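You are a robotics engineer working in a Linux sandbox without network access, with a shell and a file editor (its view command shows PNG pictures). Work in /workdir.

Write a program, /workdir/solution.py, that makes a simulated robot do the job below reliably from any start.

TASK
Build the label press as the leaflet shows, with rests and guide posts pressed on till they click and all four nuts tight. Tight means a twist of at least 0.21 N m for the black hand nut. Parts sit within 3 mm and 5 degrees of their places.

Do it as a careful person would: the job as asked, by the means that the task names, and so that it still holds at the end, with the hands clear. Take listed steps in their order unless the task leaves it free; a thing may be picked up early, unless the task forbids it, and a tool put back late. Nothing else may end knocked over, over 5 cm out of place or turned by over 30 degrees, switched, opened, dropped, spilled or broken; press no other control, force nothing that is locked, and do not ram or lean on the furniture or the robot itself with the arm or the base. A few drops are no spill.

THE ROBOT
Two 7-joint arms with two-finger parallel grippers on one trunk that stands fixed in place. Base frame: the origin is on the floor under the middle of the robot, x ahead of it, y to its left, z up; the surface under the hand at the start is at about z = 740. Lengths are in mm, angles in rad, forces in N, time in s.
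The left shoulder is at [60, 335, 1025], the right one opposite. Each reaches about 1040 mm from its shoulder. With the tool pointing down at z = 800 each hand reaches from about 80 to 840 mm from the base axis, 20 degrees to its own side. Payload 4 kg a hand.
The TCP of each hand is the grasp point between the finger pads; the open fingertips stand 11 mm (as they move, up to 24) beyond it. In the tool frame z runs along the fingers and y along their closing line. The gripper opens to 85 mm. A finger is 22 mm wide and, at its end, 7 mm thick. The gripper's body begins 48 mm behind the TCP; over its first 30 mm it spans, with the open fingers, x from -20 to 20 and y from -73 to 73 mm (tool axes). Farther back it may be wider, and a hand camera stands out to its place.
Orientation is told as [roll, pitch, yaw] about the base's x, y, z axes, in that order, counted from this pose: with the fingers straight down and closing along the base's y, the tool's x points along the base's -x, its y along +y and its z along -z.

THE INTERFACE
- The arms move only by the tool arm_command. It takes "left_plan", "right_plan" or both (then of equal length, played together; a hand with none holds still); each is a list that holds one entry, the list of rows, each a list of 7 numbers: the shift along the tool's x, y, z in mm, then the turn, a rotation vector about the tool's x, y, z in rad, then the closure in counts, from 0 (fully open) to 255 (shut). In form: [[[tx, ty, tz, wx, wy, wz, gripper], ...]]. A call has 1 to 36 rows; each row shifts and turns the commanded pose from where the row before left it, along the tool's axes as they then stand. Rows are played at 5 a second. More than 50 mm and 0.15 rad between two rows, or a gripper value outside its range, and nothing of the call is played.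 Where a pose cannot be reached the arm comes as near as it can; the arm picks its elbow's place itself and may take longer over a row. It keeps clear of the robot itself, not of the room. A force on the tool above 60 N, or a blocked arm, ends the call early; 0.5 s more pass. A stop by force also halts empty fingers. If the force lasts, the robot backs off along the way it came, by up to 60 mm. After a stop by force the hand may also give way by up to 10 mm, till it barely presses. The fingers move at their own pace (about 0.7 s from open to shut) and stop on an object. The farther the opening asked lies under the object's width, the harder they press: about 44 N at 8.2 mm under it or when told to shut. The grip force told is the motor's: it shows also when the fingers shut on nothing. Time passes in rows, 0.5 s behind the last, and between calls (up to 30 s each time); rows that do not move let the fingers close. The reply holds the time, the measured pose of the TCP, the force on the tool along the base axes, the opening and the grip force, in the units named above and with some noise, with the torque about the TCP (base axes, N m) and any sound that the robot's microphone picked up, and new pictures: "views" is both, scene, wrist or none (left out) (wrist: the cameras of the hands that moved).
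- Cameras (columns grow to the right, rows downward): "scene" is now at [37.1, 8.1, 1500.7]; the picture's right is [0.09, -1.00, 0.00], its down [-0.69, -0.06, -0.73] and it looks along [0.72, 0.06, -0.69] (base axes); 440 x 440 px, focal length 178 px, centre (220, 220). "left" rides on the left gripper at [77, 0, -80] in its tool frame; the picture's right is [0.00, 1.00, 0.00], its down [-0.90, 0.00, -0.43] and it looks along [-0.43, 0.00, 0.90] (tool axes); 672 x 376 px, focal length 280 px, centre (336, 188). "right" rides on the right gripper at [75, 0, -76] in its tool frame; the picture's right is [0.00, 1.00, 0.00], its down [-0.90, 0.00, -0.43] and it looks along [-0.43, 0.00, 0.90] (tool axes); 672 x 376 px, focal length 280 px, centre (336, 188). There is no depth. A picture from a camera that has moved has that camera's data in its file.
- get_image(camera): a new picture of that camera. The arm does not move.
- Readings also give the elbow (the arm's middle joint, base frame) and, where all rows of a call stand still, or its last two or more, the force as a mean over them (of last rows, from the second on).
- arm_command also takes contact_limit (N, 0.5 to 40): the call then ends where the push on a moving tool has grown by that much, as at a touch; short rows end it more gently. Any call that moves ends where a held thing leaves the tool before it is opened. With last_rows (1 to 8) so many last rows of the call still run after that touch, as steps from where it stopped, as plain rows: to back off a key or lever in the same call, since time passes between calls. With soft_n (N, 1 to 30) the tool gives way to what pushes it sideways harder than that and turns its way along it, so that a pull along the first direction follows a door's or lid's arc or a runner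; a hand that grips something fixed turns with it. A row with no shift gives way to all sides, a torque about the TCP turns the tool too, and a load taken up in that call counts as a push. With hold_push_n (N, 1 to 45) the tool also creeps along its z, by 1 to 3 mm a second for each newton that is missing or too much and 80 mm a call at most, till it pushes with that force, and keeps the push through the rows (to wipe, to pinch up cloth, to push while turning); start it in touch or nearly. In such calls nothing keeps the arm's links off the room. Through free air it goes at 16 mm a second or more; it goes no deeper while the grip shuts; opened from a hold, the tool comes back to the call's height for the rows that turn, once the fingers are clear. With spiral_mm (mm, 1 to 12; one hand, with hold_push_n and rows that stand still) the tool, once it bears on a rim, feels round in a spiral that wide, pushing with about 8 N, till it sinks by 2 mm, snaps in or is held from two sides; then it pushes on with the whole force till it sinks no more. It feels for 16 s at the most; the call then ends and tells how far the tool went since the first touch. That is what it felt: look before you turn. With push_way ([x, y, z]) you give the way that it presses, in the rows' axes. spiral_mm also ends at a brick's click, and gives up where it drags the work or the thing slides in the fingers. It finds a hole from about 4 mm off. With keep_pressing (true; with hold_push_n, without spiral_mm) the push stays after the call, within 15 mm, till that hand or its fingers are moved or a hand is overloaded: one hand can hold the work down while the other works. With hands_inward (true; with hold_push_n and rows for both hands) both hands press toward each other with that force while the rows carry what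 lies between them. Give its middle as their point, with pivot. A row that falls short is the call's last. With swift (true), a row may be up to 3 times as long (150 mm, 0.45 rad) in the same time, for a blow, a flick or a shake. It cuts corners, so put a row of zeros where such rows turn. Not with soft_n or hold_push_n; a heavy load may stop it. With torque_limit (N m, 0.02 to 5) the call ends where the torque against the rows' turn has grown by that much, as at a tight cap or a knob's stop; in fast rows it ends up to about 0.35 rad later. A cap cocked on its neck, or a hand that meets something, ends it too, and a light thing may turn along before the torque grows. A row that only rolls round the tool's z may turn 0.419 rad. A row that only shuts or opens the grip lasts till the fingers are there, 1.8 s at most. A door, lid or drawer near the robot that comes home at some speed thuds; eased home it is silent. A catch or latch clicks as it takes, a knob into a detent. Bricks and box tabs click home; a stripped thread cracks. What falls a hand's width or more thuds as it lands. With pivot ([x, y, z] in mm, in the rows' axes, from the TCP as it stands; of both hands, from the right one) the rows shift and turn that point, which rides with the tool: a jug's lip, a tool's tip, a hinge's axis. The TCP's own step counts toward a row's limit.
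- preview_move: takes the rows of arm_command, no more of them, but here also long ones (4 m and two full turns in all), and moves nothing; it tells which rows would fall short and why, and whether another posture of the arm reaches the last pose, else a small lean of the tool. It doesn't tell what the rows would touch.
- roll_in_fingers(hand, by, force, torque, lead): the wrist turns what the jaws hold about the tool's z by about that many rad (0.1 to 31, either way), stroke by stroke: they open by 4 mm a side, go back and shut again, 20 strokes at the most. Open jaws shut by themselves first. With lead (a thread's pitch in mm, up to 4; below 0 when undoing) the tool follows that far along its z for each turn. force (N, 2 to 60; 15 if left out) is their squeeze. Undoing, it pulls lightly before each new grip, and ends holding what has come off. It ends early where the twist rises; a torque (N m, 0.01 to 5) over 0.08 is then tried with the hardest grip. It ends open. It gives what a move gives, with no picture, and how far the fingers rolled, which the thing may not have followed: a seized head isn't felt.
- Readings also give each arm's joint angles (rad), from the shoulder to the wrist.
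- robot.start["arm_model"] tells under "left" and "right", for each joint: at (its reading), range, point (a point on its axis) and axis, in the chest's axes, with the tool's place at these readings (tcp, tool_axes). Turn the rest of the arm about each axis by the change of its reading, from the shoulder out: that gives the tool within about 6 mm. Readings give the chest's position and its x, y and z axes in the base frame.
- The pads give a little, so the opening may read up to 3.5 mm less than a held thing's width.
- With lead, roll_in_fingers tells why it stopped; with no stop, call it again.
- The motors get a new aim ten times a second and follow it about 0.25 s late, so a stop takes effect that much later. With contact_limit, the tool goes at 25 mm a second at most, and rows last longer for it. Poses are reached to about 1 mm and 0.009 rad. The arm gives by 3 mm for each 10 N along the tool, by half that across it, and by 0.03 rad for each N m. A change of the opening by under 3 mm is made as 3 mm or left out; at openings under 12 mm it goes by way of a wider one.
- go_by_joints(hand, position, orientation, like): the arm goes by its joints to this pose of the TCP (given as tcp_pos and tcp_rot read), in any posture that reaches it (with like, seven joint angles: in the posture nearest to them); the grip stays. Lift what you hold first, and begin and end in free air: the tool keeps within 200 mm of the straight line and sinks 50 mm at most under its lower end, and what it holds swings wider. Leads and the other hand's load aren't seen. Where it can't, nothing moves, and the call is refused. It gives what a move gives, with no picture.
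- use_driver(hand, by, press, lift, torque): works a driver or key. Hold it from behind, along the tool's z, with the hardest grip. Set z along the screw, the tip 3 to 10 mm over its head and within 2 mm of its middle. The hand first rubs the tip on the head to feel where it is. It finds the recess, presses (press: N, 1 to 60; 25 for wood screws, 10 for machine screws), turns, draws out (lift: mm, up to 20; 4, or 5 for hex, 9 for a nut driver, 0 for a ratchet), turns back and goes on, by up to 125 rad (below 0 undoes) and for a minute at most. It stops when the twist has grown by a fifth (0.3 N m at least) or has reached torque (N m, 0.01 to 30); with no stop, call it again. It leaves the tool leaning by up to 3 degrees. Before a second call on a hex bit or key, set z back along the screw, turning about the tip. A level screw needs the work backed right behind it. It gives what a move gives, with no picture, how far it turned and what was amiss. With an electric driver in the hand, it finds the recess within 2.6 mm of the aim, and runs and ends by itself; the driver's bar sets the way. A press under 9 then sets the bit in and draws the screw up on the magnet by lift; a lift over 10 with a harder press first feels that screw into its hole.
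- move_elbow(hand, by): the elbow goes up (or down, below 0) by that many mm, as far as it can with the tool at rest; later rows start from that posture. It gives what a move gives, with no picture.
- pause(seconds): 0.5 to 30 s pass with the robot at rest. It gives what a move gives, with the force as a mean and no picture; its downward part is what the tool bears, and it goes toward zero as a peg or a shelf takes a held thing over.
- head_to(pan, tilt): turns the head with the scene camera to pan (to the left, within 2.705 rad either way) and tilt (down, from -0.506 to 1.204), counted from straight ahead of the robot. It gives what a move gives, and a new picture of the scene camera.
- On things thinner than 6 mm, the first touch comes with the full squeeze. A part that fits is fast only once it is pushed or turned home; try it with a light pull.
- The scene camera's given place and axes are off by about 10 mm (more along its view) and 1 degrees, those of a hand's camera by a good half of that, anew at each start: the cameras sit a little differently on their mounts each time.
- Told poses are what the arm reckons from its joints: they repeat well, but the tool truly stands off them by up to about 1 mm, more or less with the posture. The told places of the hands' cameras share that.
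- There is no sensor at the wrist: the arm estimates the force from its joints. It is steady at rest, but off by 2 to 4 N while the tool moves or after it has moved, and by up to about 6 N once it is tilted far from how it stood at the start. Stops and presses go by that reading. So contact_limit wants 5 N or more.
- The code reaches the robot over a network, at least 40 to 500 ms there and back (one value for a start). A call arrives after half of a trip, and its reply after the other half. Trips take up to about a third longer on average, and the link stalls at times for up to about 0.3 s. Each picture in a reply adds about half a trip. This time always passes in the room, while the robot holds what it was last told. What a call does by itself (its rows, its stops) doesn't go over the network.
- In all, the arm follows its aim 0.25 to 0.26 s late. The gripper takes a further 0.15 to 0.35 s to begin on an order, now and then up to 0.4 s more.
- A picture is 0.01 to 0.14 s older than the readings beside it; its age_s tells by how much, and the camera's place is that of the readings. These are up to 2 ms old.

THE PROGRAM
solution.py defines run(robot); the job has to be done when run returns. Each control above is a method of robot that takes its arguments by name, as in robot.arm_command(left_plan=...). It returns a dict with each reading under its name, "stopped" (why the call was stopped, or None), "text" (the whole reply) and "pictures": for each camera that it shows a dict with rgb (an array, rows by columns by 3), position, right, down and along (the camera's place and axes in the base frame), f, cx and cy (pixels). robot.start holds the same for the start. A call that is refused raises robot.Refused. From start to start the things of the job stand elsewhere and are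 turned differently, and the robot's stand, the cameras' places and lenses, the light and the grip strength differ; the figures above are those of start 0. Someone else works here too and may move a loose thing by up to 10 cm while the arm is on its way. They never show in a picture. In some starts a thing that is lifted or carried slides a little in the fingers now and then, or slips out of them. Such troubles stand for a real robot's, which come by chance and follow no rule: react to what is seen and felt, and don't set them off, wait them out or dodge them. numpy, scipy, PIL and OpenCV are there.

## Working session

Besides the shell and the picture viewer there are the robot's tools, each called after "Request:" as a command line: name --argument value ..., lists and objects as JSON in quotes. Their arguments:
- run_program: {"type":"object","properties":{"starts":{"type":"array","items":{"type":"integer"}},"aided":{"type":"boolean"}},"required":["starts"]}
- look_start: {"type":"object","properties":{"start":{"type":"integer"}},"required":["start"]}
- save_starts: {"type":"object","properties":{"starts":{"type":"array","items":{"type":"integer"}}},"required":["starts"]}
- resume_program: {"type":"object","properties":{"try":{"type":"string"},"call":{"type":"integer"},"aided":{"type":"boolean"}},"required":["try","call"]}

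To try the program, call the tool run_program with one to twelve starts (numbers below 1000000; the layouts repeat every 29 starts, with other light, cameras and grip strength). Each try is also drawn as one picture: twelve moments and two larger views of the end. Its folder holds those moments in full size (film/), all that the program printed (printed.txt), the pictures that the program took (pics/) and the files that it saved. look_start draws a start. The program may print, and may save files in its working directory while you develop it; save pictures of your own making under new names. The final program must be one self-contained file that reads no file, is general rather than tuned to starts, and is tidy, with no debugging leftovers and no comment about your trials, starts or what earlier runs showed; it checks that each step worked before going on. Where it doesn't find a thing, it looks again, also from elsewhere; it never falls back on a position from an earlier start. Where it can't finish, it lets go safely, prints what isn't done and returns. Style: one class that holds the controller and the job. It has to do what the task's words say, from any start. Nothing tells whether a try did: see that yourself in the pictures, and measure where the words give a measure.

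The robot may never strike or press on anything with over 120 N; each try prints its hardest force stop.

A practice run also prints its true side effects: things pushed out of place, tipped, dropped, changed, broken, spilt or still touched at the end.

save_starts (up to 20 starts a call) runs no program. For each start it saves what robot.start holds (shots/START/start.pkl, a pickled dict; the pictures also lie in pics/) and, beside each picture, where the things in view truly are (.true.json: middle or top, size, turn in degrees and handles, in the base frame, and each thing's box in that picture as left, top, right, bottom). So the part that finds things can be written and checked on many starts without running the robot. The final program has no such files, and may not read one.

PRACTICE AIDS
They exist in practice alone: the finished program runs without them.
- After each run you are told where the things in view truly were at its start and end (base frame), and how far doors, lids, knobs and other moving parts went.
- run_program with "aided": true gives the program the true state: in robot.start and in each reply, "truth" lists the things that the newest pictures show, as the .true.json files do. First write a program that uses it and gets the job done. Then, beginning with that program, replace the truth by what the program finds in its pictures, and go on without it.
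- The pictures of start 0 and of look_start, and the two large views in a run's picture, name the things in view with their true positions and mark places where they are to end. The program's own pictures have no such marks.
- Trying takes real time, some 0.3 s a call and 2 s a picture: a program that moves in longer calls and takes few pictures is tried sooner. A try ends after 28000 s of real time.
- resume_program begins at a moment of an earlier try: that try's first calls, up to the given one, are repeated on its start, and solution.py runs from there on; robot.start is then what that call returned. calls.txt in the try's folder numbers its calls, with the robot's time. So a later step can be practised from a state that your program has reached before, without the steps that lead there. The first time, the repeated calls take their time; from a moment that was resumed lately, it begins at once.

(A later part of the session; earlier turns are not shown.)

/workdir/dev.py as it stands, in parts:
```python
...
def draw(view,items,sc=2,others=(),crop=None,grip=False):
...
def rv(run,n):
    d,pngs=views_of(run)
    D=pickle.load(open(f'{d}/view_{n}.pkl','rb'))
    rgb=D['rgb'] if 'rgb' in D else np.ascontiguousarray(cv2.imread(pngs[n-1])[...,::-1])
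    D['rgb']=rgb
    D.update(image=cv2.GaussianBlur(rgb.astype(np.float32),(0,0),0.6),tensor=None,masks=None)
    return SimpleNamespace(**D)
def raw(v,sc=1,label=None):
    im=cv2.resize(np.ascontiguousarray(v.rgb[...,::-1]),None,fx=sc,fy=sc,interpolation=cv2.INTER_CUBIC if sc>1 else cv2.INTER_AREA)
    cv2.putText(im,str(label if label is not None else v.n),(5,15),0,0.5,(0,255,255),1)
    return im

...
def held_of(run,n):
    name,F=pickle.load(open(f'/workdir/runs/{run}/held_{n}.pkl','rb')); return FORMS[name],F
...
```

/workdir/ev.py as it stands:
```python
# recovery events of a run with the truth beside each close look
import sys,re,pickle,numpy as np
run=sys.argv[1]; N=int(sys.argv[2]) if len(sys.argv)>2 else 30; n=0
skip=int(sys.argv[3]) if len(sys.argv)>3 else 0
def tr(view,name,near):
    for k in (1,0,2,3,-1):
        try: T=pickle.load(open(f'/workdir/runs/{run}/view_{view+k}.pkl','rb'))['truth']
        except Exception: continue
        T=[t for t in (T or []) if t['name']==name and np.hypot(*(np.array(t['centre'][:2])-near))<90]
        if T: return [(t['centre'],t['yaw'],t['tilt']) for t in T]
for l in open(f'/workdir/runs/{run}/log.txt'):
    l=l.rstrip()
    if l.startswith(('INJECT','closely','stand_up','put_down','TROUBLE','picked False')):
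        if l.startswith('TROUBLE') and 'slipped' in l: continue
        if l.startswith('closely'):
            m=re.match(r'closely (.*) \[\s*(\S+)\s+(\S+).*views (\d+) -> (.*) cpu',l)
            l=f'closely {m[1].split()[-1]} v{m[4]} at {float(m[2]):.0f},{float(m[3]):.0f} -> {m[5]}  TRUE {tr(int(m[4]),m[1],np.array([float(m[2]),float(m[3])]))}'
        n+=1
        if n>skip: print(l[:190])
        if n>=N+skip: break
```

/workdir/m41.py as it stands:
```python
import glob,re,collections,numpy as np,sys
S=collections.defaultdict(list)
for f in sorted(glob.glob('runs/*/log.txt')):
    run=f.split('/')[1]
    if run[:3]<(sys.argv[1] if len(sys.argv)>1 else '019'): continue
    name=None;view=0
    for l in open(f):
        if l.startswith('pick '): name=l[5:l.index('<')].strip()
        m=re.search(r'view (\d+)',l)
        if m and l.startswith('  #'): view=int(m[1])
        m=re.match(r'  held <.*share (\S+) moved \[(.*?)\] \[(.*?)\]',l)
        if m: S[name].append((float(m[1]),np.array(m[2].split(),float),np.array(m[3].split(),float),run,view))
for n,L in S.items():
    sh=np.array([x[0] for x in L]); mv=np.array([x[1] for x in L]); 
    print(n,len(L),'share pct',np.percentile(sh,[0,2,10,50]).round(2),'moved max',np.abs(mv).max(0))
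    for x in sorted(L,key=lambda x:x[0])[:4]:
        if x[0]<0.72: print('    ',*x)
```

Request:
run_program --starts '[154,155,156,157,158,159,160,161,162,163,164,165]'

```text
start 154: the program ran to its end; ended at 1645 s after 440 calls; force stops 0; side effects: none; picture: runs/035_start154/film.png
truly, at the start (base frame, mm): press board middle [773.0, 11.0, 776.0], turned -103.0 degrees; white platen middle [626.0, 268.0, 745.0], turned -108.0 degrees; hinge bar middle [860.0, -326.0, 759.0], turned -97.0 degrees; printing screen middle [798.0, 332.0, 750.0], turned -98.0 degrees; brass strip middle [547.0, -21.0, 745.0], turned -91.0 degrees; blue bearing block middle [752.0, -185.0, 750.0], turned -83.0 degrees; yellow bearing top middle [762.0, -294.0, 747.0], turned -89.0 degrees; blue bearing block middle [765.0, -231.0, 750.0], turned -84.0 degrees; yellow bearing top middle [716.0, -367.0, 747.0], turned -50.0 degrees; red rubber rest middle [622.0, 358.0, 746.0], turned -79.0 degrees; red rubber rest middle [541.0, 290.0, 746.0], turned -96.0 degrees; white guide post middle [574.0, 82.0, 755.0], turned -100.0 degrees; white guide post middle [654.0, -177.0, 755.0], turned -107.0 degrees; black hand nut middle [568.0, -179.0, 748.0], turned -91.0 degrees; black hand nut middle [607.0, -278.0, 748.0], turned -90.0 degrees; black hand nut middle [598.0, -338.0, 748.0], turned -120.0 degrees
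truly, at the end (base frame, mm): press board middle [770.0, 12.0, 776.0], turned -102.0 degrees; hinge bar middle [840.0, -4.0, 799.0], turned -102.0 degrees; printing screen middle [759.0, 14.0, 788.0], turned -102.0 degrees; brass strip middle [836.0, -3.0, 801.0], turned -102.0 degrees; yellow bearing top middle [877.0, 102.0, 793.0], turned -102.0 degrees; blue bearing block middle [877.0, 102.0, 776.0], turned -102.0 degrees; yellow bearing top middle [829.0, -116.0, 793.0], turned -102.0 degrees; white guide post middle [724.0, 130.0, 781.0], turned -89.0 degrees; black hand nut middle [897.0, 98.0, 808.0], turned -108.0 degrees; black hand nut middle [847.0, 51.0, 814.0], turned -121.0 degrees; black hand nut middle [824.0, -57.0, 814.0], turned -101.0 degrees
TROUBLE step 6 RuntimeError('the brass strip slipped out of the fingers')
The press is built.
calls 440 t 1644.90

start 155: the program ran to its end; ended at 1638 s after 436 calls; force stops 0; side effects: none; picture: runs/035_start155/film.png
truly, at the start (base frame, mm): press board middle [760.0, 3.0, 776.0], turned -88.0 degrees; white platen middle [576.0, 235.0, 745.0], turned -76.0 degrees; hinge bar middle [851.0, -324.0, 759.0], turned -93.0 degrees; printing screen middle [791.0, 276.0, 750.0], turned -77.0 degrees; brass strip middle [542.0, 23.0, 745.0], turned -92.0 degrees; blue bearing block middle [766.0, -187.0, 750.0], turned -108.0 degrees; yellow bearing top middle [719.0, -340.0, 747.0], turned -93.0 degrees; blue bearing block middle [752.0, -274.0, 750.0], turned -100.0 degrees; yellow bearing top middle [728.0, -394.0, 747.0], turned -76.0 degrees; red rubber rest middle [581.0, 331.0, 746.0], turned -81.0 degrees; red rubber rest middle [641.0, 390.0, 746.0],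 turned -68.0 degrees; white guide post middle [565.0, 133.0, 755.0], turned -117.0 degrees; white guide post middle [566.0, -188.0, 755.0], turned -112.0 degrees; black hand nut middle [676.0, -180.0, 748.0], turned -99.0 degrees; black hand nut middle [668.0, -288.0, 748.0], turned -69.0 degrees; black hand nut middle [588.0, -315.0, 748.0], turned -57.0 degrees
truly, at the end (base frame, mm): press board middle [757.0, 3.0, 776.0], turned -88.0 degrees; hinge bar middle [828.0, 4.0, 799.0], turned -88.0 degrees; printing screen middle [745.0, 2.0, 788.0], turned -88.0 degrees; brass strip middle [824.0, 4.0, 801.0], turned -89.0 degrees; blue bearing block middle [845.0, -107.0, 776.0], turned -88.0 degrees; yellow bearing top middle [838.0, 116.0, 793.0], turned -88.0 degrees; blue bearing block middle [838.0, 118.0, 776.0], turned -88.0 degrees; yellow bearing top middle [845.0, -107.0, 793.0], turned -88.0 degrees; white guide post middle [689.0, -104.0, 781.0], turned -147.0 degrees; white guide post middle [684.0, 107.0, 781.0], turned -97.0 degrees; black hand nut middle [860.0, 118.0, 808.0], turned -95.0 degrees; black hand nut middle [825.0, -51.0, 814.0], turned -72.0 degrees; black hand nut middle [866.0, -106.0, 808.0], turned -71.0 degrees; black hand nut middle [822.0, 59.0, 814.0], turned -82.0 degrees
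The press is built.
calls 436 t 1637.90

start 156: the program ran to its end; ended at 1762 s after 469 calls; force stops 0; side effects: none; picture: runs/035_start156/film.png
truly, at the start (base frame, mm): press board middle [769.0, 0.0, 776.0], turned -86.0 degrees; white platen middle [595.0, 249.0, 745.0], turned -65.0 degrees; hinge bar middle [855.0, -322.0, 759.0], turned -92.0 degrees; printing screen middle [785.0, 339.0, 750.0], turned -79.0 degrees; brass strip middle [545.0, -34.0, 745.0], turned -89.0 degrees; blue bearing block middle [731.0, -208.0, 750.0], turned -67.0 degrees; yellow bearing top middle [721.0, -331.0, 747.0], turned -89.0 degrees; blue bearing block middle [761.0, -271.0, 750.0], turned -70.0 degrees; yellow bearing top middle [760.0, -421.0, 747.0], turned -101.0 degrees; red rubber rest middle [562.0, 366.0, 746.0], turned -106.0 degrees; red rubber rest middle [575.0, 421.0, 746.0], turned -105.0 degrees; white guide post middle [609.0, 75.0, 755.0], turned -82.0 degrees; white guide post middle [566.0, -137.0, 755.0], turned -108.0 degrees; black hand nut middle [654.0, -216.0, 748.0], turned -84.0 degrees; black hand nut middle [602.0, -244.0, 748.0], turned -107.0 degrees; black hand nut middle [593.0, -345.0, 748.0], turned -91.0 degrees
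truly, at the end (base frame, mm): press board middle [768.0, -1.0, 776.0], turned -86.0 degrees; hinge bar middle [840.0, 4.0, 799.0], turned -86.0 degrees; printing screen middle [757.0, -1.0, 788.0], turned -86.0 degrees; brass strip middle [836.0, 5.0, 801.0], turned -86.0 degrees; blue bearing block middle [846.0, 116.0, 776.0], turned -86.0 degrees; yellow bearing top middle [846.0, 116.0, 793.0], turned -87.0 degrees; blue bearing block middle [860.0, -107.0, 776.0], turned -87.0 degrees; yellow bearing top middle [860.0, -107.0, 793.0], turned -86.0 degrees; white guide post middle [691.0, 100.0, 781.0], turned -77.0 degrees; white guide post middle [705.0, -111.0, 781.0], turned -105.0 degrees; black hand nut middle [867.0, 118.0, 808.0], turned -86.0 degrees; black hand nut middle [838.0, -51.0, 814.0], turned -118.0 degrees; black hand nut middle [881.0, -106.0, 808.0], turned -105.0 degrees; black hand nut middle [832.0, 59.0, 814.0], turned -70.0 degrees
The press is built.
calls 469 t 1762.20

start 157: the program ran to its end; ended at 2199 s after 447 calls; force stops 0; side effects: none; picture: runs/035_start157/film.png
truly, at the start (base frame, mm): press board middle [788.0, 5.0, 776.0], turned -90.0 degrees; white platen middle [597.0, 261.0, 745.0], turned -84.0 degrees; hinge bar middle [842.0, -277.0, 759.0], turned -88.0 degrees; printing screen middle [789.0, 302.0, 750.0], turned -92.0 degrees; brass strip middle [604.0, -35.0, 745.0], turned -72.0 degrees; blue bearing block middle [730.0, -195.0, 750.0], turned -114.0 degrees; yellow bearing top middle [759.0, -324.0, 747.0], turned -79.0 degrees; blue bearing block middle [729.0, -264.0, 750.0], turned -87.0 degrees; yellow bearing top middle [716.0, -380.0, 747.0], turned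 -74.0 degrees; red rubber rest middle [658.0, 238.0, 746.0], turned -120.0 degrees; red rubber rest middle [587.0, 372.0, 746.0], turned -89.0 degrees; white guide post middle [659.0, 185.0, 755.0], turned -79.0 degrees; white guide post middle [650.0, -164.0, 755.0], turned -109.0 degrees; black hand nut middle [600.0, -199.0, 748.0], turned -71.0 degrees; black hand nut middle [650.0, -274.0, 748.0], turned -108.0 degrees; black hand nut middle [560.0, -314.0, 748.0], turned -95.0 degrees
truly, at the end (base frame, mm): press board middle [787.0, 5.0, 776.0], turned -90.0 degrees; hinge bar middle [859.0, 6.0, 799.0], turned -90.0 degrees; printing screen middle [775.0, 5.0, 788.0], turned -90.0 degrees; brass strip middle [854.0, 5.0, 801.0], turned -90.0 degrees; blue bearing block middle [873.0, -106.0, 776.0], turned -90.0 degrees; yellow bearing top middle [871.0, 118.0, 793.0], turned -89.0 degrees; blue bearing block middle [871.0, 118.0, 776.0], turned -89.0 degrees; yellow bearing top middle [872.0, -106.0, 793.0], turned -90.0 degrees; white guide post middle [716.0, 110.0, 781.0], turned -81.0 degrees; white guide post middle [718.0, -101.0, 781.0], turned -107.0 degrees; black hand nut middle [894.0, -107.0, 808.0], turned -100.0 degrees; black hand nut middle [892.0, 117.0, 808.0], turned -106.0 degrees; black hand nut middle [854.0, -49.0, 814.0], turned -100.0 degrees; black hand nut middle [853.0, 61.0, 814.0], turned -86.0 degrees
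The press is built.
calls 447 t 2199.00

start 158: the program ran to its end; ended at 1665 s after 420 calls; force stops 0; side effects: none; picture: runs/035_start158/film.png
truly, at the start (base frame, mm): press board middle [756.0, -17.0, 776.0], turned -88.0 degrees; white platen middle [576.0, 227.0, 745.0], turned -100.0 degrees; hinge bar middle [886.0, -324.0, 759.0], turned -67.0 degrees; printing screen middle [780.0, 291.0, 750.0], turned -98.0 degrees; brass strip middle [568.0, 6.0, 745.0], turned -98.0 degrees; blue bearing block middle [725.0, -195.0, 750.0], turned -72.0 degrees; yellow bearing top middle [739.0, -332.0, 747.0], turned -81.0 degrees; blue bearing block middle [718.0, -279.0, 750.0], turned -96.0 degrees; yellow bearing top middle [760.0, -394.0, 747.0], turned -88.0 degrees; red rubber rest middle [544.0, 311.0, 746.0], turned -79.0 degrees; red rubber rest middle [627.0, 429.0, 746.0], turned -128.0 degrees; white guide post middle [603.0, 129.0, 755.0], turned -85.0 degrees; white guide post middle [599.0, -136.0, 755.0], turned -74.0 degrees; black hand nut middle [627.0, -214.0, 748.0], turned -109.0 degrees; black hand nut middle [559.0, -189.0, 748.0], turned -83.0 degrees; black hand nut middle [563.0, -334.0, 748.0], turned -87.0 degrees
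truly, at the end (base frame, mm): press board middle [755.0, -16.0, 776.0], turned -88.0 degrees; hinge bar middle [827.0, -14.0, 799.0], turned -88.0 degrees; printing screen middle [743.0, -16.0, 788.0], turned -88.0 degrees; brass strip middle [822.0, -14.0, 801.0], turned -88.0 degrees; blue bearing block middle [836.0, 99.0, 776.0], turned -88.0 degrees; yellow bearing top middle [843.0, -125.0, 793.0], turned -88.0 degrees; blue bearing block middle [844.0, -125.0, 776.0], turned -88.0 degrees; yellow bearing top middle [835.0, 99.0, 793.0], turned -88.0 degrees; white guide post middle [689.0, -124.0, 781.0], turned -96.0 degrees; white guide post middle [681.0, 87.0, 781.0], turned -58.0 degrees; black hand nut middle [856.0, 100.0, 808.0], turned -102.0 degrees; black hand nut middle [824.0, -69.0, 814.0], turned -104.0 degrees; black hand nut middle [865.0, -124.0, 808.0], turned -100.0 degrees; black hand nut middle [820.0, 41.0, 814.0], turned -53.0 degrees
The press is built.
calls 420 t 1665.20

start 159: the program ran to its end; ended at 1738 s after 445 calls; force stops 0; side effects: none; picture: runs/035_start159/film.png
truly, at the start (base frame, mm): press board middle [751.0, -7.0, 776.0], turned -80.0 degrees; white platen middle [612.0, 230.0, 745.0], turned -98.0 degrees; hinge bar middle [856.0, -334.0, 759.0], turned -86.0 degrees; printing screen middle [787.0, 316.0, 750.0], turned -91.0 degrees; brass strip middle [553.0, -10.0, 745.0], turned -79.0 degrees; blue bearing block middle [750.0, -215.0, 750.0], turned -92.0 degrees; yellow bearing top middle [758.0, -314.0, 747.0], turned -80.0 degrees; blue bearing block middle [739.0, -258.0, 750.0], turned -84.0 degrees; yellow bearing top middle [727.0, -421.0, 747.0], turned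 -89.0 degrees; red rubber rest middle [636.0, 326.0, 746.0], turned -82.0 degrees; red rubber rest middle [639.0, 411.0, 746.0], turned -99.0 degrees; white guide post middle [551.0, 130.0, 755.0], turned -92.0 degrees; white guide post middle [682.0, -211.0, 755.0], turned -81.0 degrees; black hand nut middle [599.0, -212.0, 748.0], turned -67.0 degrees; black hand nut middle [620.0, -264.0, 748.0], turned -83.0 degrees; black hand nut middle [651.0, -316.0, 748.0], turned -81.0 degrees
truly, at the end (base frame, mm): press board middle [750.0, -10.0, 776.0], turned -81.0 degrees; hinge bar middle [820.0, 3.0, 799.0], turned -81.0 degrees; printing screen middle [738.0, -10.0, 788.0], turned -81.0 degrees; brass strip middle [816.0, 3.0, 801.0], turned -81.0 degrees; blue bearing block middle [851.0, -106.0, 776.0], turned -81.0 degrees; yellow bearing top middle [851.0, -106.0, 793.0], turned -81.0 degrees; blue bearing block middle [815.0, 115.0, 776.0], turned -80.0 degrees; yellow bearing top middle [815.0, 115.0, 793.0], turned -81.0 degrees; white guide post middle [698.0, -125.0, 781.0], turned -97.0 degrees; white guide post middle [664.0, 83.0, 781.0], turned -60.0 degrees; black hand nut middle [836.0, 118.0, 808.0], turned -54.0 degrees; black hand nut middle [806.0, 57.0, 814.0], turned -105.0 degrees; black hand nut middle [872.0, -103.0, 808.0], turned -88.0 degrees; black hand nut middle [824.0, -52.0, 814.0], turned -102.0 degrees
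The press is built.
calls 445 t 1737.30

start 160: the program ran to its end; ended at 1788 s after 475 calls; force stops 0; side effects: none; picture: runs/035_start160/film.png
truly, at the start (base frame, mm): press board middle [793.0, 0.0, 776.0], turned -85.0 degrees; white platen middle [599.0, 243.0, 745.0], turned -63.0 degrees; hinge bar middle [863.0, -347.0, 759.0], turned -75.0 degrees; printing screen middle [796.0, 302.0, 750.0], turned -99.0 degrees; brass strip middle [587.0, -23.0, 745.0], turned -95.0 degrees; blue bearing block middle [761.0, -180.0, 750.0], turned -100.0 degrees; yellow bearing top middle [732.0, -317.0, 747.0], turned -90.0 degrees; blue bearing block middle [752.0, -248.0, 750.0], turned -70.0 degrees; yellow bearing top middle [734.0, -385.0, 747.0], turned -101.0 degrees; red rubber rest middle [570.0, 326.0, 746.0], turned -85.0 degrees; red rubber rest middle [652.0, 356.0, 746.0], turned -112.0 degrees; white guide post middle [542.0, 158.0, 755.0], turned -110.0 degrees; white guide post middle [634.0, -148.0, 755.0], turned -93.0 degrees; black hand nut middle [596.0, -191.0, 748.0], turned -102.0 degrees; black hand nut middle [668.0, -228.0, 748.0], turned -69.0 degrees; black hand nut middle [600.0, -338.0, 748.0], turned -115.0 degrees
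truly, at the end (base frame, mm): press board middle [790.0, 0.0, 776.0], turned -85.0 degrees; hinge bar middle [861.0, 6.0, 799.0], turned -85.0 degrees; printing screen middle [778.0, -1.0, 788.0], turned -85.0 degrees; brass strip middle [857.0, 5.0, 801.0], turned -85.0 degrees; blue bearing block middle [884.0, -105.0, 776.0], turned -85.0 degrees; yellow bearing top middle [864.0, 118.0, 793.0], turned -85.0 degrees; blue bearing block middle [864.0, 118.0, 776.0], turned -84.0 degrees; yellow bearing top middle [884.0, -105.0, 793.0], turned -85.0 degrees; white guide post middle [711.0, 98.0, 781.0], turned -127.0 degrees; white guide post middle [729.0, -112.0, 781.0], turned -85.0 degrees; black hand nut middle [905.0, -102.0, 808.0], turned -124.0 degrees; black hand nut middle [885.0, 121.0, 808.0], turned -50.0 degrees; black hand nut middle [861.0, -49.0, 814.0], turned -108.0 degrees; black hand nut middle [851.0, 60.0, 814.0], turned -53.0 degrees
TROUBLE step 14 RuntimeError('the brass strip slipped out of the fingers')
The press is built.
calls 475 t 1788.30

start 161: the program ran to its end; ended at 1854 s after 438 calls; force stops 0; side effects: none; picture: runs/035_start161/film.png
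truly, at the start (base frame, mm): press board middle [759.0, -3.0, 776.0], turned -77.0 degrees; white platen middle [631.0, 246.0, 745.0], turned -84.0 degrees; hinge bar middle [836.0, -310.0, 759.0], turned -96.0 degrees; printing screen middle [783.0, 272.0, 750.0], turned -89.0 degrees; brass strip middle [541.0, 33.0, 745.0], turned -89.0 degrees; blue bearing block middle [723.0, -190.0, 750.0], turned -93.0 degrees; yellow bearing top middle [747.0, -331.0, 747.0], turned -114.0 degrees; blue bearing block middle [734.0, -269.0, 750.0], turned -80.0 degrees; yellow bearing top middle [718.0, -419.0, 747.0], turned -107.0 degrees; red rubber rest middle [548.0, 256.0, 746.0], turned -63.0 degrees; red rubber rest middle [656.0, 392.0, 746.0], turned -76.0 degrees; white guide post middle [578.0, 81.0, 755.0], turned -101.0 degrees; white guide post middle [556.0, -115.0, 755.0], turned -113.0 degrees; black hand nut middle [654.0, -212.0, 748.0], turned -77.0 degrees; black hand nut middle [626.0, -280.0, 748.0], turned -75.0 degrees; black hand nut middle [562.0, -281.0, 748.0], turned -113.0 degrees
truly, at the end (base frame, mm): press board middle [758.0, -4.0, 776.0], turned -77.0 degrees; hinge bar middle [828.0, 14.0, 799.0], turned -76.0 degrees; printing screen middle [747.0, -7.0, 788.0], turned -76.0 degrees; brass strip middle [823.0, 12.0, 801.0], turned -77.0 degrees; blue bearing block middle [867.0, -92.0, 776.0], turned -76.0 degrees; yellow bearing top middle [867.0, -93.0, 793.0], turned -77.0 degrees; blue bearing block middle [814.0, 125.0, 776.0], turned -76.0 degrees; yellow bearing top middle [814.0, 124.0, 793.0], turned -77.0 degrees; white guide post middle [714.0, -122.0, 781.0], turned -106.0 degrees; white guide post middle [665.0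, 83.0, 781.0], turned -87.0 degrees; black hand nut middle [887.0, -88.0, 808.0], turned -90.0 degrees; black hand nut middle [835.0, 130.0, 808.0], turned -45.0 degrees; black hand nut middle [836.0, -41.0, 814.0], turned -93.0 degrees; black hand nut middle [810.0, 66.0, 814.0], turned -29.0 degrees
The press is built.
calls 438 t 1854.30

start 162: the program ran to its end; ended at 1728 s after 441 calls; force stops 0; side effects: none; picture: runs/035_start162/film.png
truly, at the start (base frame, mm): press board middle [735.0, -22.0, 776.0], turned -90.0 degrees; white platen middle [597.0, 250.0, 745.0], turned -81.0 degrees; hinge bar middle [873.0, -308.0, 759.0], turned -75.0 degrees; printing screen middle [792.0, 307.0, 750.0], turned -90.0 degrees; brass strip middle [545.0, 17.0, 745.0], turned -86.0 degrees; blue bearing block middle [727.0, -197.0, 750.0], turned -82.0 degrees; yellow bearing top middle [720.0, -332.0, 747.0], turned -85.0 degrees; blue bearing block middle [758.0, -268.0, 750.0], turned -114.0 degrees; yellow bearing top middle [727.0, -393.0, 747.0], turned -76.0 degrees; red rubber rest middle [594.0, 372.0, 746.0], turned -123.0 degrees; red rubber rest middle [761.0, 447.0, 746.0], turned -82.0 degrees; white guide post middle [556.0, 161.0, 755.0], turned -60.0 degrees; white guide post middle [661.0, -204.0, 755.0], turned -115.0 degrees; black hand nut middle [598.0, -193.0, 748.0], turned -103.0 degrees; black hand nut middle [654.0, -275.0, 748.0], turned -93.0 degrees; black hand nut middle [582.0, -288.0, 748.0], turned -74.0 degrees
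truly, at the end (base frame, mm): press board middle [733.0, -22.0, 776.0], turned -90.0 degrees; hinge bar middle [804.0, -21.0, 799.0], turned -90.0 degrees; printing screen middle [721.0, -22.0, 788.0], turned -90.0 degrees; brass strip middle [800.0, -22.0, 801.0], turned -90.0 degrees; blue bearing block middle [817.0, 91.0, 776.0], turned -90.0 degrees; yellow bearing top middle [817.0, 91.0, 793.0], turned -90.0 degrees; blue bearing block middle [818.0, -133.0, 776.0], turned -90.0 degrees; yellow bearing top middle [817.0, -133.0, 793.0], turned -90.0 degrees; white guide post middle [662.0, 83.0, 781.0], turned -75.0 degrees; white guide post middle [663.0, -128.0, 781.0], turned -116.0 degrees; black hand nut middle [839.0, -133.0, 808.0], turned -129.0 degrees; black hand nut middle [838.0, 91.0, 808.0], turned -77.0 degrees; black hand nut middle [799.0, 34.0, 814.0], turned -88.0 degrees; black hand nut middle [800.0, -76.0, 814.0], turned -102.0 degrees
The press is built.
calls 441 t 1727.80

start 163: the program ran to its end; ended at 2042 s after 529 calls; force stops 0; side effects: none; picture: runs/035_start163/film.png
truly, at the start (base frame, mm): press board middle [781.0, 4.0, 776.0], turned -92.0 degrees; white platen middle [617.0, 227.0, 745.0], turned -80.0 degrees; hinge bar middle [820.0, -304.0, 759.0], turned -88.0 degrees; printing screen middle [795.0, 327.0, 750.0], turned -74.0 degrees; brass strip middle [603.0, 29.0, 745.0], turned -97.0 degrees; blue bearing block middle [734.0, -184.0, 750.0], turned -101.0 degrees; yellow bearing top middle [734.0, -319.0, 747.0], turned -90.0 degrees; blue bearing block middle [728.0, -263.0, 750.0], turned -83.0 degrees; yellow bearing top middle [734.0, -384.0, 747.0], turned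 -67.0 degrees; red rubber rest middle [624.0, 365.0, 746.0], turned -120.0 degrees; red rubber rest middle [552.0, 337.0, 746.0], turned -93.0 degrees; white guide post middle [554.0, 170.0, 755.0], turned -101.0 degrees; white guide post middle [613.0, -144.0, 755.0], turned -121.0 degrees; black hand nut middle [663.0, -171.0, 748.0], turned -68.0 degrees; black hand nut middle [562.0, -265.0, 748.0], turned -92.0 degrees; black hand nut middle [644.0, -344.0, 748.0], turned -74.0 degrees
truly, at the end (base frame, mm): press board middle [779.0, 4.0, 776.0], turned -92.0 degrees; hinge bar middle [851.0, 1.0, 799.0], turned -92.0 degrees; printing screen middle [768.0, 5.0, 788.0], turned -92.0 degrees; brass strip middle [847.0, 1.0, 801.0], turned -92.0 degrees; blue bearing block middle [861.0, -112.0, 776.0], turned -92.0 degrees; yellow bearing top middle [867.0, 113.0, 793.0], turned -92.0 degrees; blue bearing block middle [868.0, 113.0, 776.0], turned -92.0 degrees; yellow bearing top middle [861.0, -112.0, 793.0], turned -92.0 degrees; white guide post middle [713.0, 111.0, 781.0], turned -103.0 degrees; white guide post middle [706.0, -100.0, 781.0], turned -107.0 degrees; black hand nut middle [889.0, 112.0, 808.0], turned -114.0 degrees; black hand nut middle [848.0, 56.0, 814.0], turned -80.0 degrees; black hand nut middle [882.0, -112.0, 808.0], turned -94.0 degrees; black hand nut middle [844.0, -54.0, 814.0], turned -78.0 degrees
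TROUBLE step 8 RuntimeError('the hinge bar slipped out of the fingers')
TROUBLE step 8 RuntimeError('the hinge bar slipped out of the fingers')
TROUBLE step 14 RuntimeError('the brass strip slipped out of the fingers')
TROUBLE step 15 RuntimeError('the black hand nut slipped out of the fingers')
The press is built.
calls 529 t 2042.10

start 164: the program ran to its end; ended at 1841 s after 501 calls; force stops 0; side effects: none; picture: runs/035_start164/film.png
truly, at the start (base frame, mm): press board middle [786.0, 31.0, 776.0], turned -89.0 degrees; white platen middle [569.0, 227.0, 745.0], turned -75.0 degrees; hinge bar middle [855.0, -312.0, 759.0], turned -75.0 degrees; printing screen middle [788.0, 336.0, 750.0], turned -105.0 degrees; brass strip middle [581.0, -3.0, 745.0], turned -98.0 degrees; blue bearing block middle [739.0, -222.0, 750.0], turned -89.0 degrees; yellow bearing top middle [752.0, -293.0, 747.0], turned -78.0 degrees; blue bearing block middle [750.0, -159.0, 750.0], turned -91.0 degrees; yellow bearing top middle [727.0, -352.0, 747.0], turned -77.0 degrees; red rubber rest middle [613.0, 339.0, 746.0], turned -111.0 degrees; red rubber rest middle [633.0, 447.0, 746.0], turned -123.0 degrees; white guide post middle [623.0, 109.0, 755.0], turned -69.0 degrees; white guide post middle [662.0, -227.0, 755.0], turned -69.0 degrees; black hand nut middle [657.0, -182.0, 748.0], turned -91.0 degrees; black hand nut middle [585.0, -181.0, 748.0], turned -96.0 degrees; black hand nut middle [596.0, -251.0, 748.0], turned -107.0 degrees
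truly, at the end (base frame, mm): press board middle [785.0, 29.0, 776.0], turned -89.0 degrees; hinge bar middle [857.0, 30.0, 799.0], turned -89.0 degrees; printing screen middle [774.0, 29.0, 788.0], turned -89.0 degrees; brass strip middle [853.0, 29.0, 801.0], turned -89.0 degrees; blue bearing block middle [869.0, 142.0, 776.0], turned -89.0 degrees; yellow bearing top middle [869.0, 142.0, 793.0], turned -90.0 degrees; blue bearing block middle [872.0, -81.0, 776.0], turned 91.0 degrees; yellow bearing top middle [872.0, -81.0, 793.0], turned -89.0 degrees; white guide post middle [717.0, -77.0, 781.0], turned -81.0 degrees; white guide post middle [713.0, 134.0, 781.0], turned -33.0 degrees; black hand nut middle [889.0, 143.0, 808.0], turned -120.0 degrees; black hand nut middle [893.0, -81.0, 808.0], turned -125.0 degrees; black hand nut middle [853.0, -25.0, 814.0], turned -118.0 degrees; black hand nut middle [852.0, 85.0, 814.0], turned -132.0 degrees
TROUBLE step 9 RuntimeError('the yellow bearing top slipped out of the fingers')
TROUBLE step 16 RuntimeError('the black hand nut slipped out of the fingers')
The press is built.
calls 501 t 1841.30

start 165: the program ran to its end; ended at 1894 s after 504 calls; force stops 0; side effects: none; picture: runs/035_start165/film.png
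truly, at the start (base frame, mm): press board middle [792.0, 20.0, 776.0], turned -88.0 degrees; white platen middle [596.0, 222.0, 745.0], turned -69.0 degrees; hinge bar middle [853.0, -273.0, 759.0], turned -96.0 degrees; printing screen middle [795.0, 318.0, 750.0], turned -73.0 degrees; brass strip middle [547.0, 19.0, 745.0], turned -88.0 degrees; blue bearing block middle [747.0, -178.0, 750.0], turned -70.0 degrees; yellow bearing top middle [720.0, -322.0, 747.0], turned -106.0 degrees; blue bearing block middle [756.0, -244.0, 750.0], turned -98.0 degrees; yellow bearing top middle [743.0, -382.0, 747.0], turned -94.0 degrees; red rubber rest middle [584.0, 311.0, 746.0], turned -66.0 degrees; red rubber rest middle [628.0, 379.0, 746.0], turned -125.0 degrees; white guide post middle [570.0, 137.0, 755.0], turned -77.0 degrees; white guide post middle [630.0, -5.0, 755.0], turned -63.0 degrees; black hand nut middle [645.0, -170.0, 748.0], turned -79.0 degrees; black hand nut middle [628.0, -259.0, 748.0], turned -90.0 degrees; black hand nut middle [560.0, -301.0, 748.0], turned -111.0 degrees
truly, at the end (base frame, mm): press board middle [790.0, 19.0, 776.0], turned -88.0 degrees; hinge bar middle [863.0, 22.0, 799.0], turned -88.0 degrees; printing screen middle [780.0, 19.0, 788.0], turned -88.0 degrees; brass strip middle [858.0, 23.0, 801.0], turned -88.0 degrees; blue bearing block middle [871.0, 136.0, 776.0], turned -88.0 degrees; yellow bearing top middle [880.0, -88.0, 793.0], turned -88.0 degrees; blue bearing block middle [881.0, -89.0, 776.0], turned -88.0 degrees; yellow bearing top middle [871.0, 135.0, 793.0], turned -88.0 degrees; white guide post middle [725.0, -89.0, 781.0], turned -145.0 degrees; white guide post middle [716.0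, 122.0, 781.0], turned -61.0 degrees; black hand nut middle [901.0, -88.0, 808.0], turned -130.0 degrees; black hand nut middle [891.0, 136.0, 808.0], turned -66.0 degrees; black hand nut middle [860.0, -33.0, 814.0], turned -111.0 degrees; black hand nut middle [855.0, 77.0, 814.0], turned -39.0 degrees
TROUBLE step 5 RuntimeError('the white guide post slipped out of the fingers')
TROUBLE step 6 RuntimeError('the blue bearing block is not in the fingers as it should be')
TROUBLE step 8 RuntimeError('the hinge bar slipped out of the fingers')
The press is built.
calls 504 t 1893.50
```

```bash
cd /workdir; ls runs/035_start164 | grep -v "^view_\|^held_\|^state_"; python3 ev.py 035 164 | head -80; python3 ev.py 035 165 | head -80
```

```text
calls.txt
film
film.png
log.txt
pics
printed.txt
solution.pyTraceback (most recent call last):
  File "/workdir/ev.py", line 11, in <module>
    for l in open(f'/workdir/runs/{run}/log.txt'):
             ~~~~^^^^^^^^^^^^^^^^^^^^^^^^^^^^^^^^
FileNotFoundError: [Errno 2] No such file or directory: '/workdir/runs/035/log.txt'
Traceback (most recent call last):
  File "/workdir/ev.py", line 11, in <module>
    for l in open(f'/workdir/runs/{run}/log.txt'):
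             ~~~~^^^^^^^^^^^^^^^^^^^^^^^^^^^^^^^^
FileNotFoundError: [Errno 2] No such file or directory: '/workdir/runs/035/log.txt'
```

View /workdir/runs/035_start165/film.png

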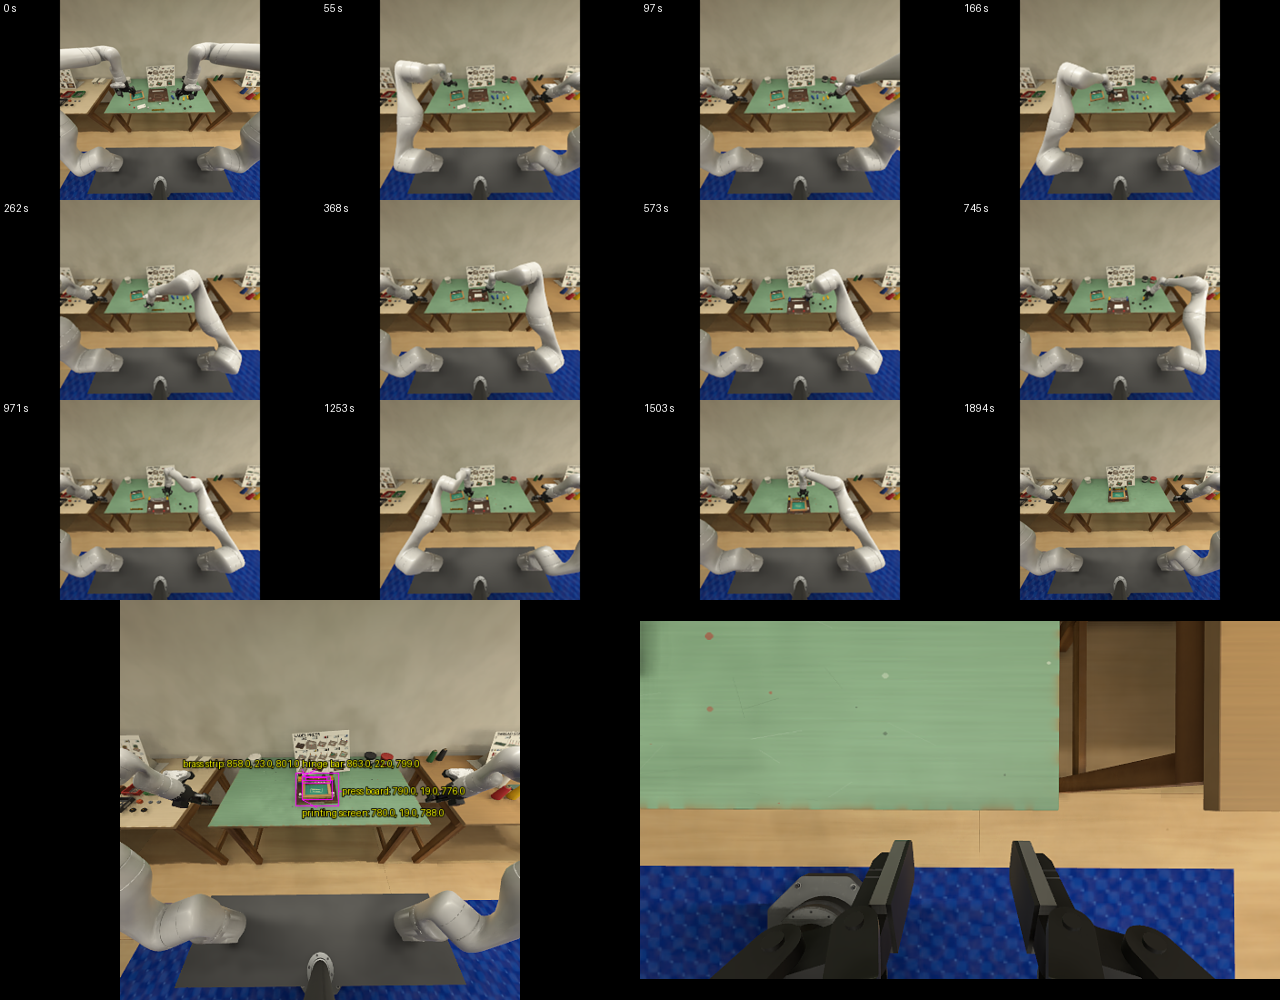

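```bash
cd /workdir && cat ev.py; for s in 164 165; do echo == $s; python3 ev.py 035_start$s 200 | cut -c1-220 | head -70; done
```

```text
# recovery events of a run with the truth beside each close look
import sys,re,pickle,numpy as np
run=sys.argv[1]; N=int(sys.argv[2]) if len(sys.argv)>2 else 30; n=0
skip=int(sys.argv[3]) if len(sys.argv)>3 else 0
def tr(view,name,near):
    for k in (1,0,2,3,-1):
        try: T=pickle.load(open(f'/workdir/runs/{run}/view_{view+k}.pkl','rb'))['truth']
        except Exception: continue
        T=[t for t in (T or []) if t['name']==name and np.hypot(*(np.array(t['centre'][:2])-near))<90]
        if T: return [(t['centre'],t['yaw'],t['tilt']) for t in T]
for l in open(f'/workdir/runs/{run}/log.txt'):
    l=l.rstrip()
    if l.startswith(('INJECT','closely','stand_up','put_down','TROUBLE','picked False')):
        if l.startswith('TROUBLE') and 'slipped' in l: continue
        if l.startswith('closely'):
            m=re.match(r'closely (.*) \[\s*(\S+)\s+(\S+).*views (\d+) -> (.*) cpu',l)
            l=f'closely {m[1].split()[-1]} v{m[4]} at {float(m[2]):.0f},{float(m[3]):.0f} -> {m[5]}  TRUE {tr(int(m[4]),m[1],np.array([float(m[2]),float(m[3])]))}'
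        n+=1
        if n>skip: print(l[:190])
        if n>=N+skip: break
== 164
picked False
closely rest v22 at 550,394 -> <549.5 394.2 740.0 | 0.0 0.0 132.2>  TRUE None
put_down brass strip <585.0 275.0 740.0 | 0.0 0.0 -180.0> right w 19 tool <584.9 266.0 768.3 | 179.9 -35.2 90.0>
put_down blue bearing block <660.0 -275.0 740.0 | 0.0 0.0 90.0> right w 22 tool <660.1 -282.3 769.8 | -179.7 -24.9 89.9>
closely top v60 at 786,-140 -> <796.8 -133.4 740.0 | 0.0 0.0 -156.2>  TRUE None
put_down black hand nut <710.0 200.0 740.0 | 0.0 0.0 0.0> right w 29.50 tool <702.3 198.0 769.4 | 179.9 -35.3 14.8>
put_down black hand nut <685.0 200.0 740.0 | 0.0 0.0 60.0> right w 29.50 tool <681.3 196.3 770.4 | 180.0 -24.7 45.1>
closely nut v94 at 652,-261 -> <651.5 -261.5 740.0 | -0.0 0.0 150.3>  TRUE None
put_down black hand nut <685.0 200.0 740.0 | 0.0 0.0 -165.0> right w 29.50 tool <682.7 197.6 769.2 | -179.9 -25.0 45.0>
== 165
closely post v32 at 620,98 -> <618.8 97.3 740.0 | 0.0 -0.0 104.8>  TRUE None
put_down brass strip <560.0 275.0 740.0 | 0.0 0.0 0.0> right w 19 tool <560.1 270.6 768.7 | -179.7 -24.8 90.0>
TROUBLE step 6 RuntimeError('the blue bearing block is not in the fingers as it should be')
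put_down blue bearing block <660.0 200.0 740.2 | -0.3 -0.2 1.2> right w 22 tool <652.1 200.1 769.9 | 179.5 -25.0 1.6>
closely block v49 at 660,200 -> <659.1 200.3 740.0 | 0.0 0.0 1.4>  TRUE None
closely bar v62 at 762,-82 -> <759.7 -123.5 740.6 | -0.1 1.2 -2.4>  TRUE None
put_down black hand nut <660.0 200.0 740.0 | 0.0 0.0 30.0> left w 29.50 tool <656.4 201.0 770.6 | 179.9 -24.8 -14.9>
put_down black hand nut <685.0 200.0 740.0 | 0.0 0.0 45.0> left w 29.50 tool <677.1 202.0 770.5 | -179.7 -35.1 -15.1>
```

```bash
cd /workdir && grep -n "TROUBLE step 6" runs/035_start165/log.txt; awk '/=== step 6/,/=== step 7/' runs/035_start165/log.txt | grep -n -B22 -A3 "TROUBLE" | cut -c1-260 | head -60
```

```text
280:TROUBLE step 6 RuntimeError('the blue bearing block is not in the fingers as it should be')
32-  #167 420.4 r 1 [722.1 -91.  796. ] hd 18 err [-0.   1.2  0.7] [ 0.2 -0.1  0.3] F [-0.6, 3.2, 1.2] T [-0.03, 0.29, -0.01] op 18.5/43.5 J [ 0.4  0.9  0.   1.4 -0.   0.4 -0. ] 
33-  #168 426.5 l 26 [530.  118.5 797.5] hd -15 err [-0.1 -0.2  0.4] [-0.3 -0.2  0. ] F [4.1, -1.7, -0.3] T [-0.59, 0.08, 0.06] op 18.5/44.0 J [ 0.6  0.6  0.2  2.1 -0.   0.  -0.2] 
34-  #168 426.5 r 26 [534.5 -95.9 796.2] hd 15 err [3.1 0.9 0.9] [ 0.1 -0.7  0.3] F [4.7, 3.1, 2.0] T [0.17, 0.11, 0.02] op 18.5/43.6 J [ 0.7  0.7  0.2  2.  -0.   0.  -0.2] 
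35-  #169 428.6 l 1 [529.1 119.5 797.3] hd -15 err [-1.   0.8  0.2] [ 0.2 -0.2 -0. ] F [0.7, -0.9, -0.7] T [-0.1, -0.15, 0.2] op 32.6/0.0 J [ 0.6  0.6  0.2  2.1 -0.   0.  -0.2] 
36-  #169 428.6 r 1 [534.5 -96.  796.1] hd 15 err [3.1 0.8 0.8] [ 0.1 -0.7  0.3] F [0.3, 0.9, 1.3] T [-0.06, 0.31, -0.05] op 32.6/0.1 J [ 0.7  0.7  0.2  2.  -0.   0.  -0.2] 
37-  #170 430.2 l 4 [529.1 119.2 897.7] hd -15 err [-1.   0.5  0.6] [ 0.1  0.2 -0. ] F [2.6, -0.5, -0.2] T [0.03, 0.23, 0.12] op 32.6/0.0 J [ 0.6  0.4  0.2  2.  -0.   0.3 -0.2] 
38-  #170 430.2 r 4 [530.5 -97.1 894.8] hd 15 err [-0.9 -0.3 -0.5] [-0.2 -0.3 -0.1] F [0.8, -0.5, -0.1] T [0.07, 0.27, 0.01] op 32.6/0.2 J [ 0.7  0.5  0.3  2.  -0.   0.3 -0.2] 
39-  #171 view 43 left
40-  board <606.1 12.5 765.7 | 0.2 0.0 1.2> share 0.89 533.00
41-slid <606.1 12.5 765.5 | 0.0 0.0 1.2>
42-pick blue bearing block <746.2 -181.4 739.8 | -0.0 0.0 20.1> right cost 3.66 w 22 38 hd 20 lean 25
43-  #172 434.6 l 14 [489.4 531.  980.8] hd 0 err [-0.6  1.   0.8] [ 0.1 -0.3  0.1] F [2.3, -1.0, -0.7] T [0.12, 0.02, -0.01] op 32.6/0.1 J [-0.5  0.2  0.1  1.9 -0.4  0.7  0.9] 
44-  #173 437.9 r 12 [ 739.4 -184.2  844.3] hd 20 err [ 0.3 -0.2 -0.1] [-0.2 -0.4  0. ] F [0.8, 0.7, 1.9] T [-0.15, 0.38, 0.0] op 85.1/0.1 J [ 0.2  0.8 -0.   1.4 -0.1  0.5  0.2] 
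45-  #174 view 44 right
46-  #175 440.7 r 4 [ 740.2 -182.6  809.3] hd 20 err [-0.2 -0.1 -0.1] [0.2 0.1 0.1] F [0.6, 0.9, 0.8] T [-0.15, 0.28, 0.02] op 38.1/0.1 J [ 0.1  0.9 -0.1  1.4 -0.1  0.4  0.2] 
47-  #176 443.8 r 11 [ 740.1 -182.   769.7] hd 20 err [-0.3  0.5  0.3] [-0.2  0.1  0.2] F [0.6, -0.2, 1.8] T [-0.01, 0.24, 0.09] op 38.1/0.1 J [ 0.2  1.  -0.1  1.4 -0.1  0.4  0.2] 
48-  touch 10 left 0.32
49-  #177 445.4 r 1 [ 739.9 -182.   769.5] hd 20 err [-0.5  0.5  0.1] [-0.2  0.1  0.2] F [0.5, -0.3, 1.8] T [-0.02, 0.24, 0.09] op 21.8/43.9 J [ 0.2  1.  -0.1  1.4 -0.1  0.4  0.2] 
50-picked True
51-  #178 451.3 r 25 [681.9 126.6 851.9] hd 1 err [ 0.9  0.4 -0.8] [-0.3 -0.2  0. ] F [0.4, 0.2, 0.2] T [-0.09, 0.18, -0.07] op 21.8/43.7 J [ 0.9  1.1  0.4  0.8 -0.1  0.9 -0.7] 
52-  #179 view 45 right
53-  held <690.8 126.4 821.1 | -0.3 -0.1 1.8> share 0.27 moved [ 1.03 -0.18 -1.07] [0.   0.03 0.6 ]
54:TROUBLE step 6 RuntimeError('the blue bearing block is not in the fingers as it should be')
55-Traceback (most recent call last):
56-  File "solution.py", line 1886, in go
57-    try: step()
```

```bash
cd /workdir && sed -n 1,200p dev.py | cut -c1-220 | head -60
```

```text
import pickle,os
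for f in ['a_geom','b_shapes','c_parts','d_fit','e_find']:
    if os.path.exists(f'/workdir/src/{f}.py'): exec(compile(open(f'/workdir/src/{f}.py').read(),f,'exec'))
np.set_printoptions(precision=2,suppress=True,linewidth=170)
R0=np.diag([-1.,1.,-1.])
def campose(pic):
    R=np.array([pic['right'],pic['down'],pic['along']]).T; u,_,vt=np.linalg.svd(R); return pose(pic['position'],u@vt)
def toolpose(last,hand): return pose(last[hand+'_tcp_pos'],Rotation.from_euler('xyz',last[hand+'_tcp_rot']).as_matrix()@R0)
def mount(hand,start=0):
    st=pickle.load(open(f'/workdir/shots/{start}/start.pkl','rb')); return inverse(toolpose(st,hand))@campose(st['pictures'][hand])
def mkview(pic,last,hand,fix=np.eye(4)):
    R=np.array([pic['right'],pic['down'],pic['along']]).T; u,_,vt=np.linalg.svd(R)
    told=pose(pic['position'],u@vt)
    tool=toolpose(last,hand) if hand+'_tcp_pos' in last else told@inverse(mount(hand))
    return SimpleNamespace(rgb=pic['rgb'],image=cv2.GaussianBlur(pic['rgb'].astype(np.float32),(0,0),0.6),told=told,camera=told@fix,f=pic['f'],centre=np.array([pic['cx'],pic['cy']])-0.5,tool=tool,opening=last.get(hand+'_
def lv(d,n,hand,fix=np.eye(4)):
    p=pickle.load(open(f'/workdir/runs/{d}/pic_{n}.pkl','rb')); return mkview(p['pic'],p['last'],hand,fix)
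def draw(view,items,sc=2,others=(),crop=None,grip=False):
    im=cv2.resize(np.ascontiguousarray(view.rgb[...,::-1]),None,fx=sc,fy=sc,interpolation=cv2.INTER_CUBIC)
    allp=[]
    for form,frame in items:
        m=match_edges(view,form,frame,others,1.5)
        if not len(m.points): continue
        px=project(view,carry(frame,m.points)); allp.append(px)
        for p,w,o in zip(px,m.weights,m.offsets):
            cv2.circle(im,tuple(((p+0.5)*sc*16-8).astype(int)),16,(255,0,255) if w>0 and abs(o)<1 else (0,0,255),-1,cv2.LINE_AA,4)
    if grip:
        for b in gripper_shape(view.opening).boxes[1:]:
            e=np.vstack([rectangle(*b[:4],b[4],step=1),rectangle(*b[:4],b[5],step=1),uprights(*b,step=1)])
            for p in project(view,carry(view.tool,e[:,:3])):
                if abs(p).max()<2000: cv2.circle(im,tuple(((p+0.5)*sc).astype(int)),0,(0,255,255),-1)
    if crop and allp:
        p=np.vstack(allp)*sc; c=(p.min(0)+p.max(0))/2; r=max(p.max(0)-p.min(0))/2+15
        M=np.array([[crop/2/r,0,crop/2-c[0]*crop/2/r],[0,crop/2/r,crop/2-c[1]*crop/2/r]])
        im=cv2.warpAffine(im,M,(crop,crop),flags=cv2.INTER_LINEAR)
    elif crop: im=np.zeros((crop,crop,3),np.uint8)
    return im
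def sheet(ims,cols,name='/workdir/v/a.png'):
    ims=list(ims)
    while len(ims)%cols: ims.append(ims[0]*0)
    cv2.imwrite(name,np.vstack([np.hstack(ims[i:i+cols]) for i in range(0,len(ims),cols)]))
_line=line
def frozen(build):
    """keeps the sample counts of the first build"""
    counts=[]
    def run(D):
        global line
        i=[0]
        def ln(a,b,weight=1.0,painted=False,step=3.0):
            if i[0]>=len(counts): counts.append(len(_line(a,b,weight,painted,step)))
            n=counts[i[0]]; i[0]+=1
            return _line(a,b,weight,painted,norm(np.array(b,float)-a)/n)
        line=ln
        try: return build(D)
        finally: line=_line
    return run

import glob,json
def views_of(run):
    d=f'/workdir/runs/{run}'
```

```bash
cd /workdir && sed -n 60,100p dev.py | cut -c1-260; python3 m41.py 035 2>&1 | tail -15
```

```text
    d=f'/workdir/runs/{run}'
    pngs=[p for p in sorted(glob.glob(d+'/pics/*.png')) if not os.path.basename(p).startswith('000_')]
    return d,pngs
def rv(run,n):
    d,pngs=views_of(run)
    D=pickle.load(open(f'{d}/view_{n}.pkl','rb'))
    rgb=D['rgb'] if 'rgb' in D else np.ascontiguousarray(cv2.imread(pngs[n-1])[...,::-1])
    D['rgb']=rgb
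    D.update(image=cv2.GaussianBlur(rgb.astype(np.float32),(0,0),0.6),tensor=None,masks=None)
    return SimpleNamespace(**D)
def raw(v,sc=1,label=None):
    im=cv2.resize(np.ascontiguousarray(v.rgb[...,::-1]),None,fx=sc,fy=sc,interpolation=cv2.INTER_CUBIC if sc>1 else cv2.INTER_AREA)
    cv2.putText(im,str(label if label is not None else v.n),(5,15),0,0.5,(0,255,255),1)
    return im

def offline(run,i):
    """the controller with a saved state and no robot"""
    G={}; exec(compile(open('/workdir/solution.py').read(),'solution.py','exec'),G)
    b=G['Dev'].__new__(G['Dev']); b.load(pickle.load(open(f'/workdir/runs/{run}/state_{i}.pkl','rb'))); b.note=lambda *a: print(*[G['_fmt'](x) for x in a])
    return SimpleNamespace(**G),b
FORMS={f.name:f for f in PARTS}
def zoom(v,point,r,size=400,items=()):
    c=project(v,np.array(point,float)); k=size/2/r
    M=np.array([[k,0,size/2-k*c[0]],[0,k,size/2-k*c[1]]])
    im=cv2.warpAffine(np.ascontiguousarray(v.rgb[...,::-1]),M,(size,size),flags=cv2.INTER_CUBIC)
    for form,F in items:
        e,px,n=visible_edges(v,form,F)
        for p in px: cv2.circle(im,tuple(((p*k+M[:,2])*16).astype(int)),14,(255,255,0),-1,cv2.LINE_AA,4)
    cv2.putText(im,str(v.n),(5,15),0,0.5,(0,255,255),1)
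    return im
def held_of(run,n):
    name,F=pickle.load(open(f'/workdir/runs/{run}/held_{n}.pkl','rb')); return FORMS[name],F
def sub(f,a,b):
    p=f'/workdir/src/{f}.py'; s=open(p).read(); assert s.count(a)==1,(f,a,s.count(a)); open(p,'w').write(s.replace(a,b))
     0.69 [ 0.32 -0.15 -0.07] [-0.  0.  0.] 035_start156 21
     0.7 [-0.36  0.15 -0.04] [ 0. -0. -0.] 035_start158 21
     0.71 [ 0.25 -0.38  0.04] [ 0. -0.  0.] 035_start156 24
white guide post 24 share pct [0.85 0.86 0.89 0.95] moved max [0.6  1.15 1.26]
blue bearing block 26 share pct [0.27 0.46 0.8  0.88] moved max [1.04 1.15 1.98]
     0.27 [ 1.03 -0.18 -1.07] [0.   0.03 0.6 ] 035_start165 45
     0.64 [ 0.6   0.54 -0.23] [ 0.   -0.07  0.04] 035_start157 38
hinge bar 18 share pct [0.62 0.63 0.71 0.82] moved max [1.21 1.08 3.78]
     0.62 [ 0.04  0.15 -1.83] [-2.19 -1.1  -0.07] 035_start165 67
     0.66 [-0.15  0.15 -0.29] [-0.68 -0.4   0.09] 035_start165 68
yellow bearing top 25 share pct [0.55 0.66 0.86 0.96] moved max [1.14 0.98 3.24]
     0.55 [-0.23  0.98 -0.64] [-0.   -0.03 -1.26] 035_start154 56
black hand nut 51 share pct [0.8  0.85 0.88 0.92] moved max [1.57 1.17 1.88]
printing screen 15 share pct [0.87 0.87 0.88 0.9 ] moved max [2.16 1.08 3.05]
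brass strip 12 share pct [0.74 0.75 0.78 0.85] moved max [1.05 0.76 1.16]
```

```bash
cd /workdir && cat > /tmp/m.py <<'EOF'
from dev import *
v=rv('035_start165',45); f,F=held_of('035_start165',45)
a=draw(v,[(f,F)],2)
b=raw(v,2)
cv2.imwrite('v/a.png',np.vstack([b,a]))
EOF
python3 /tmp/m.py
```

```text
(no output)
```

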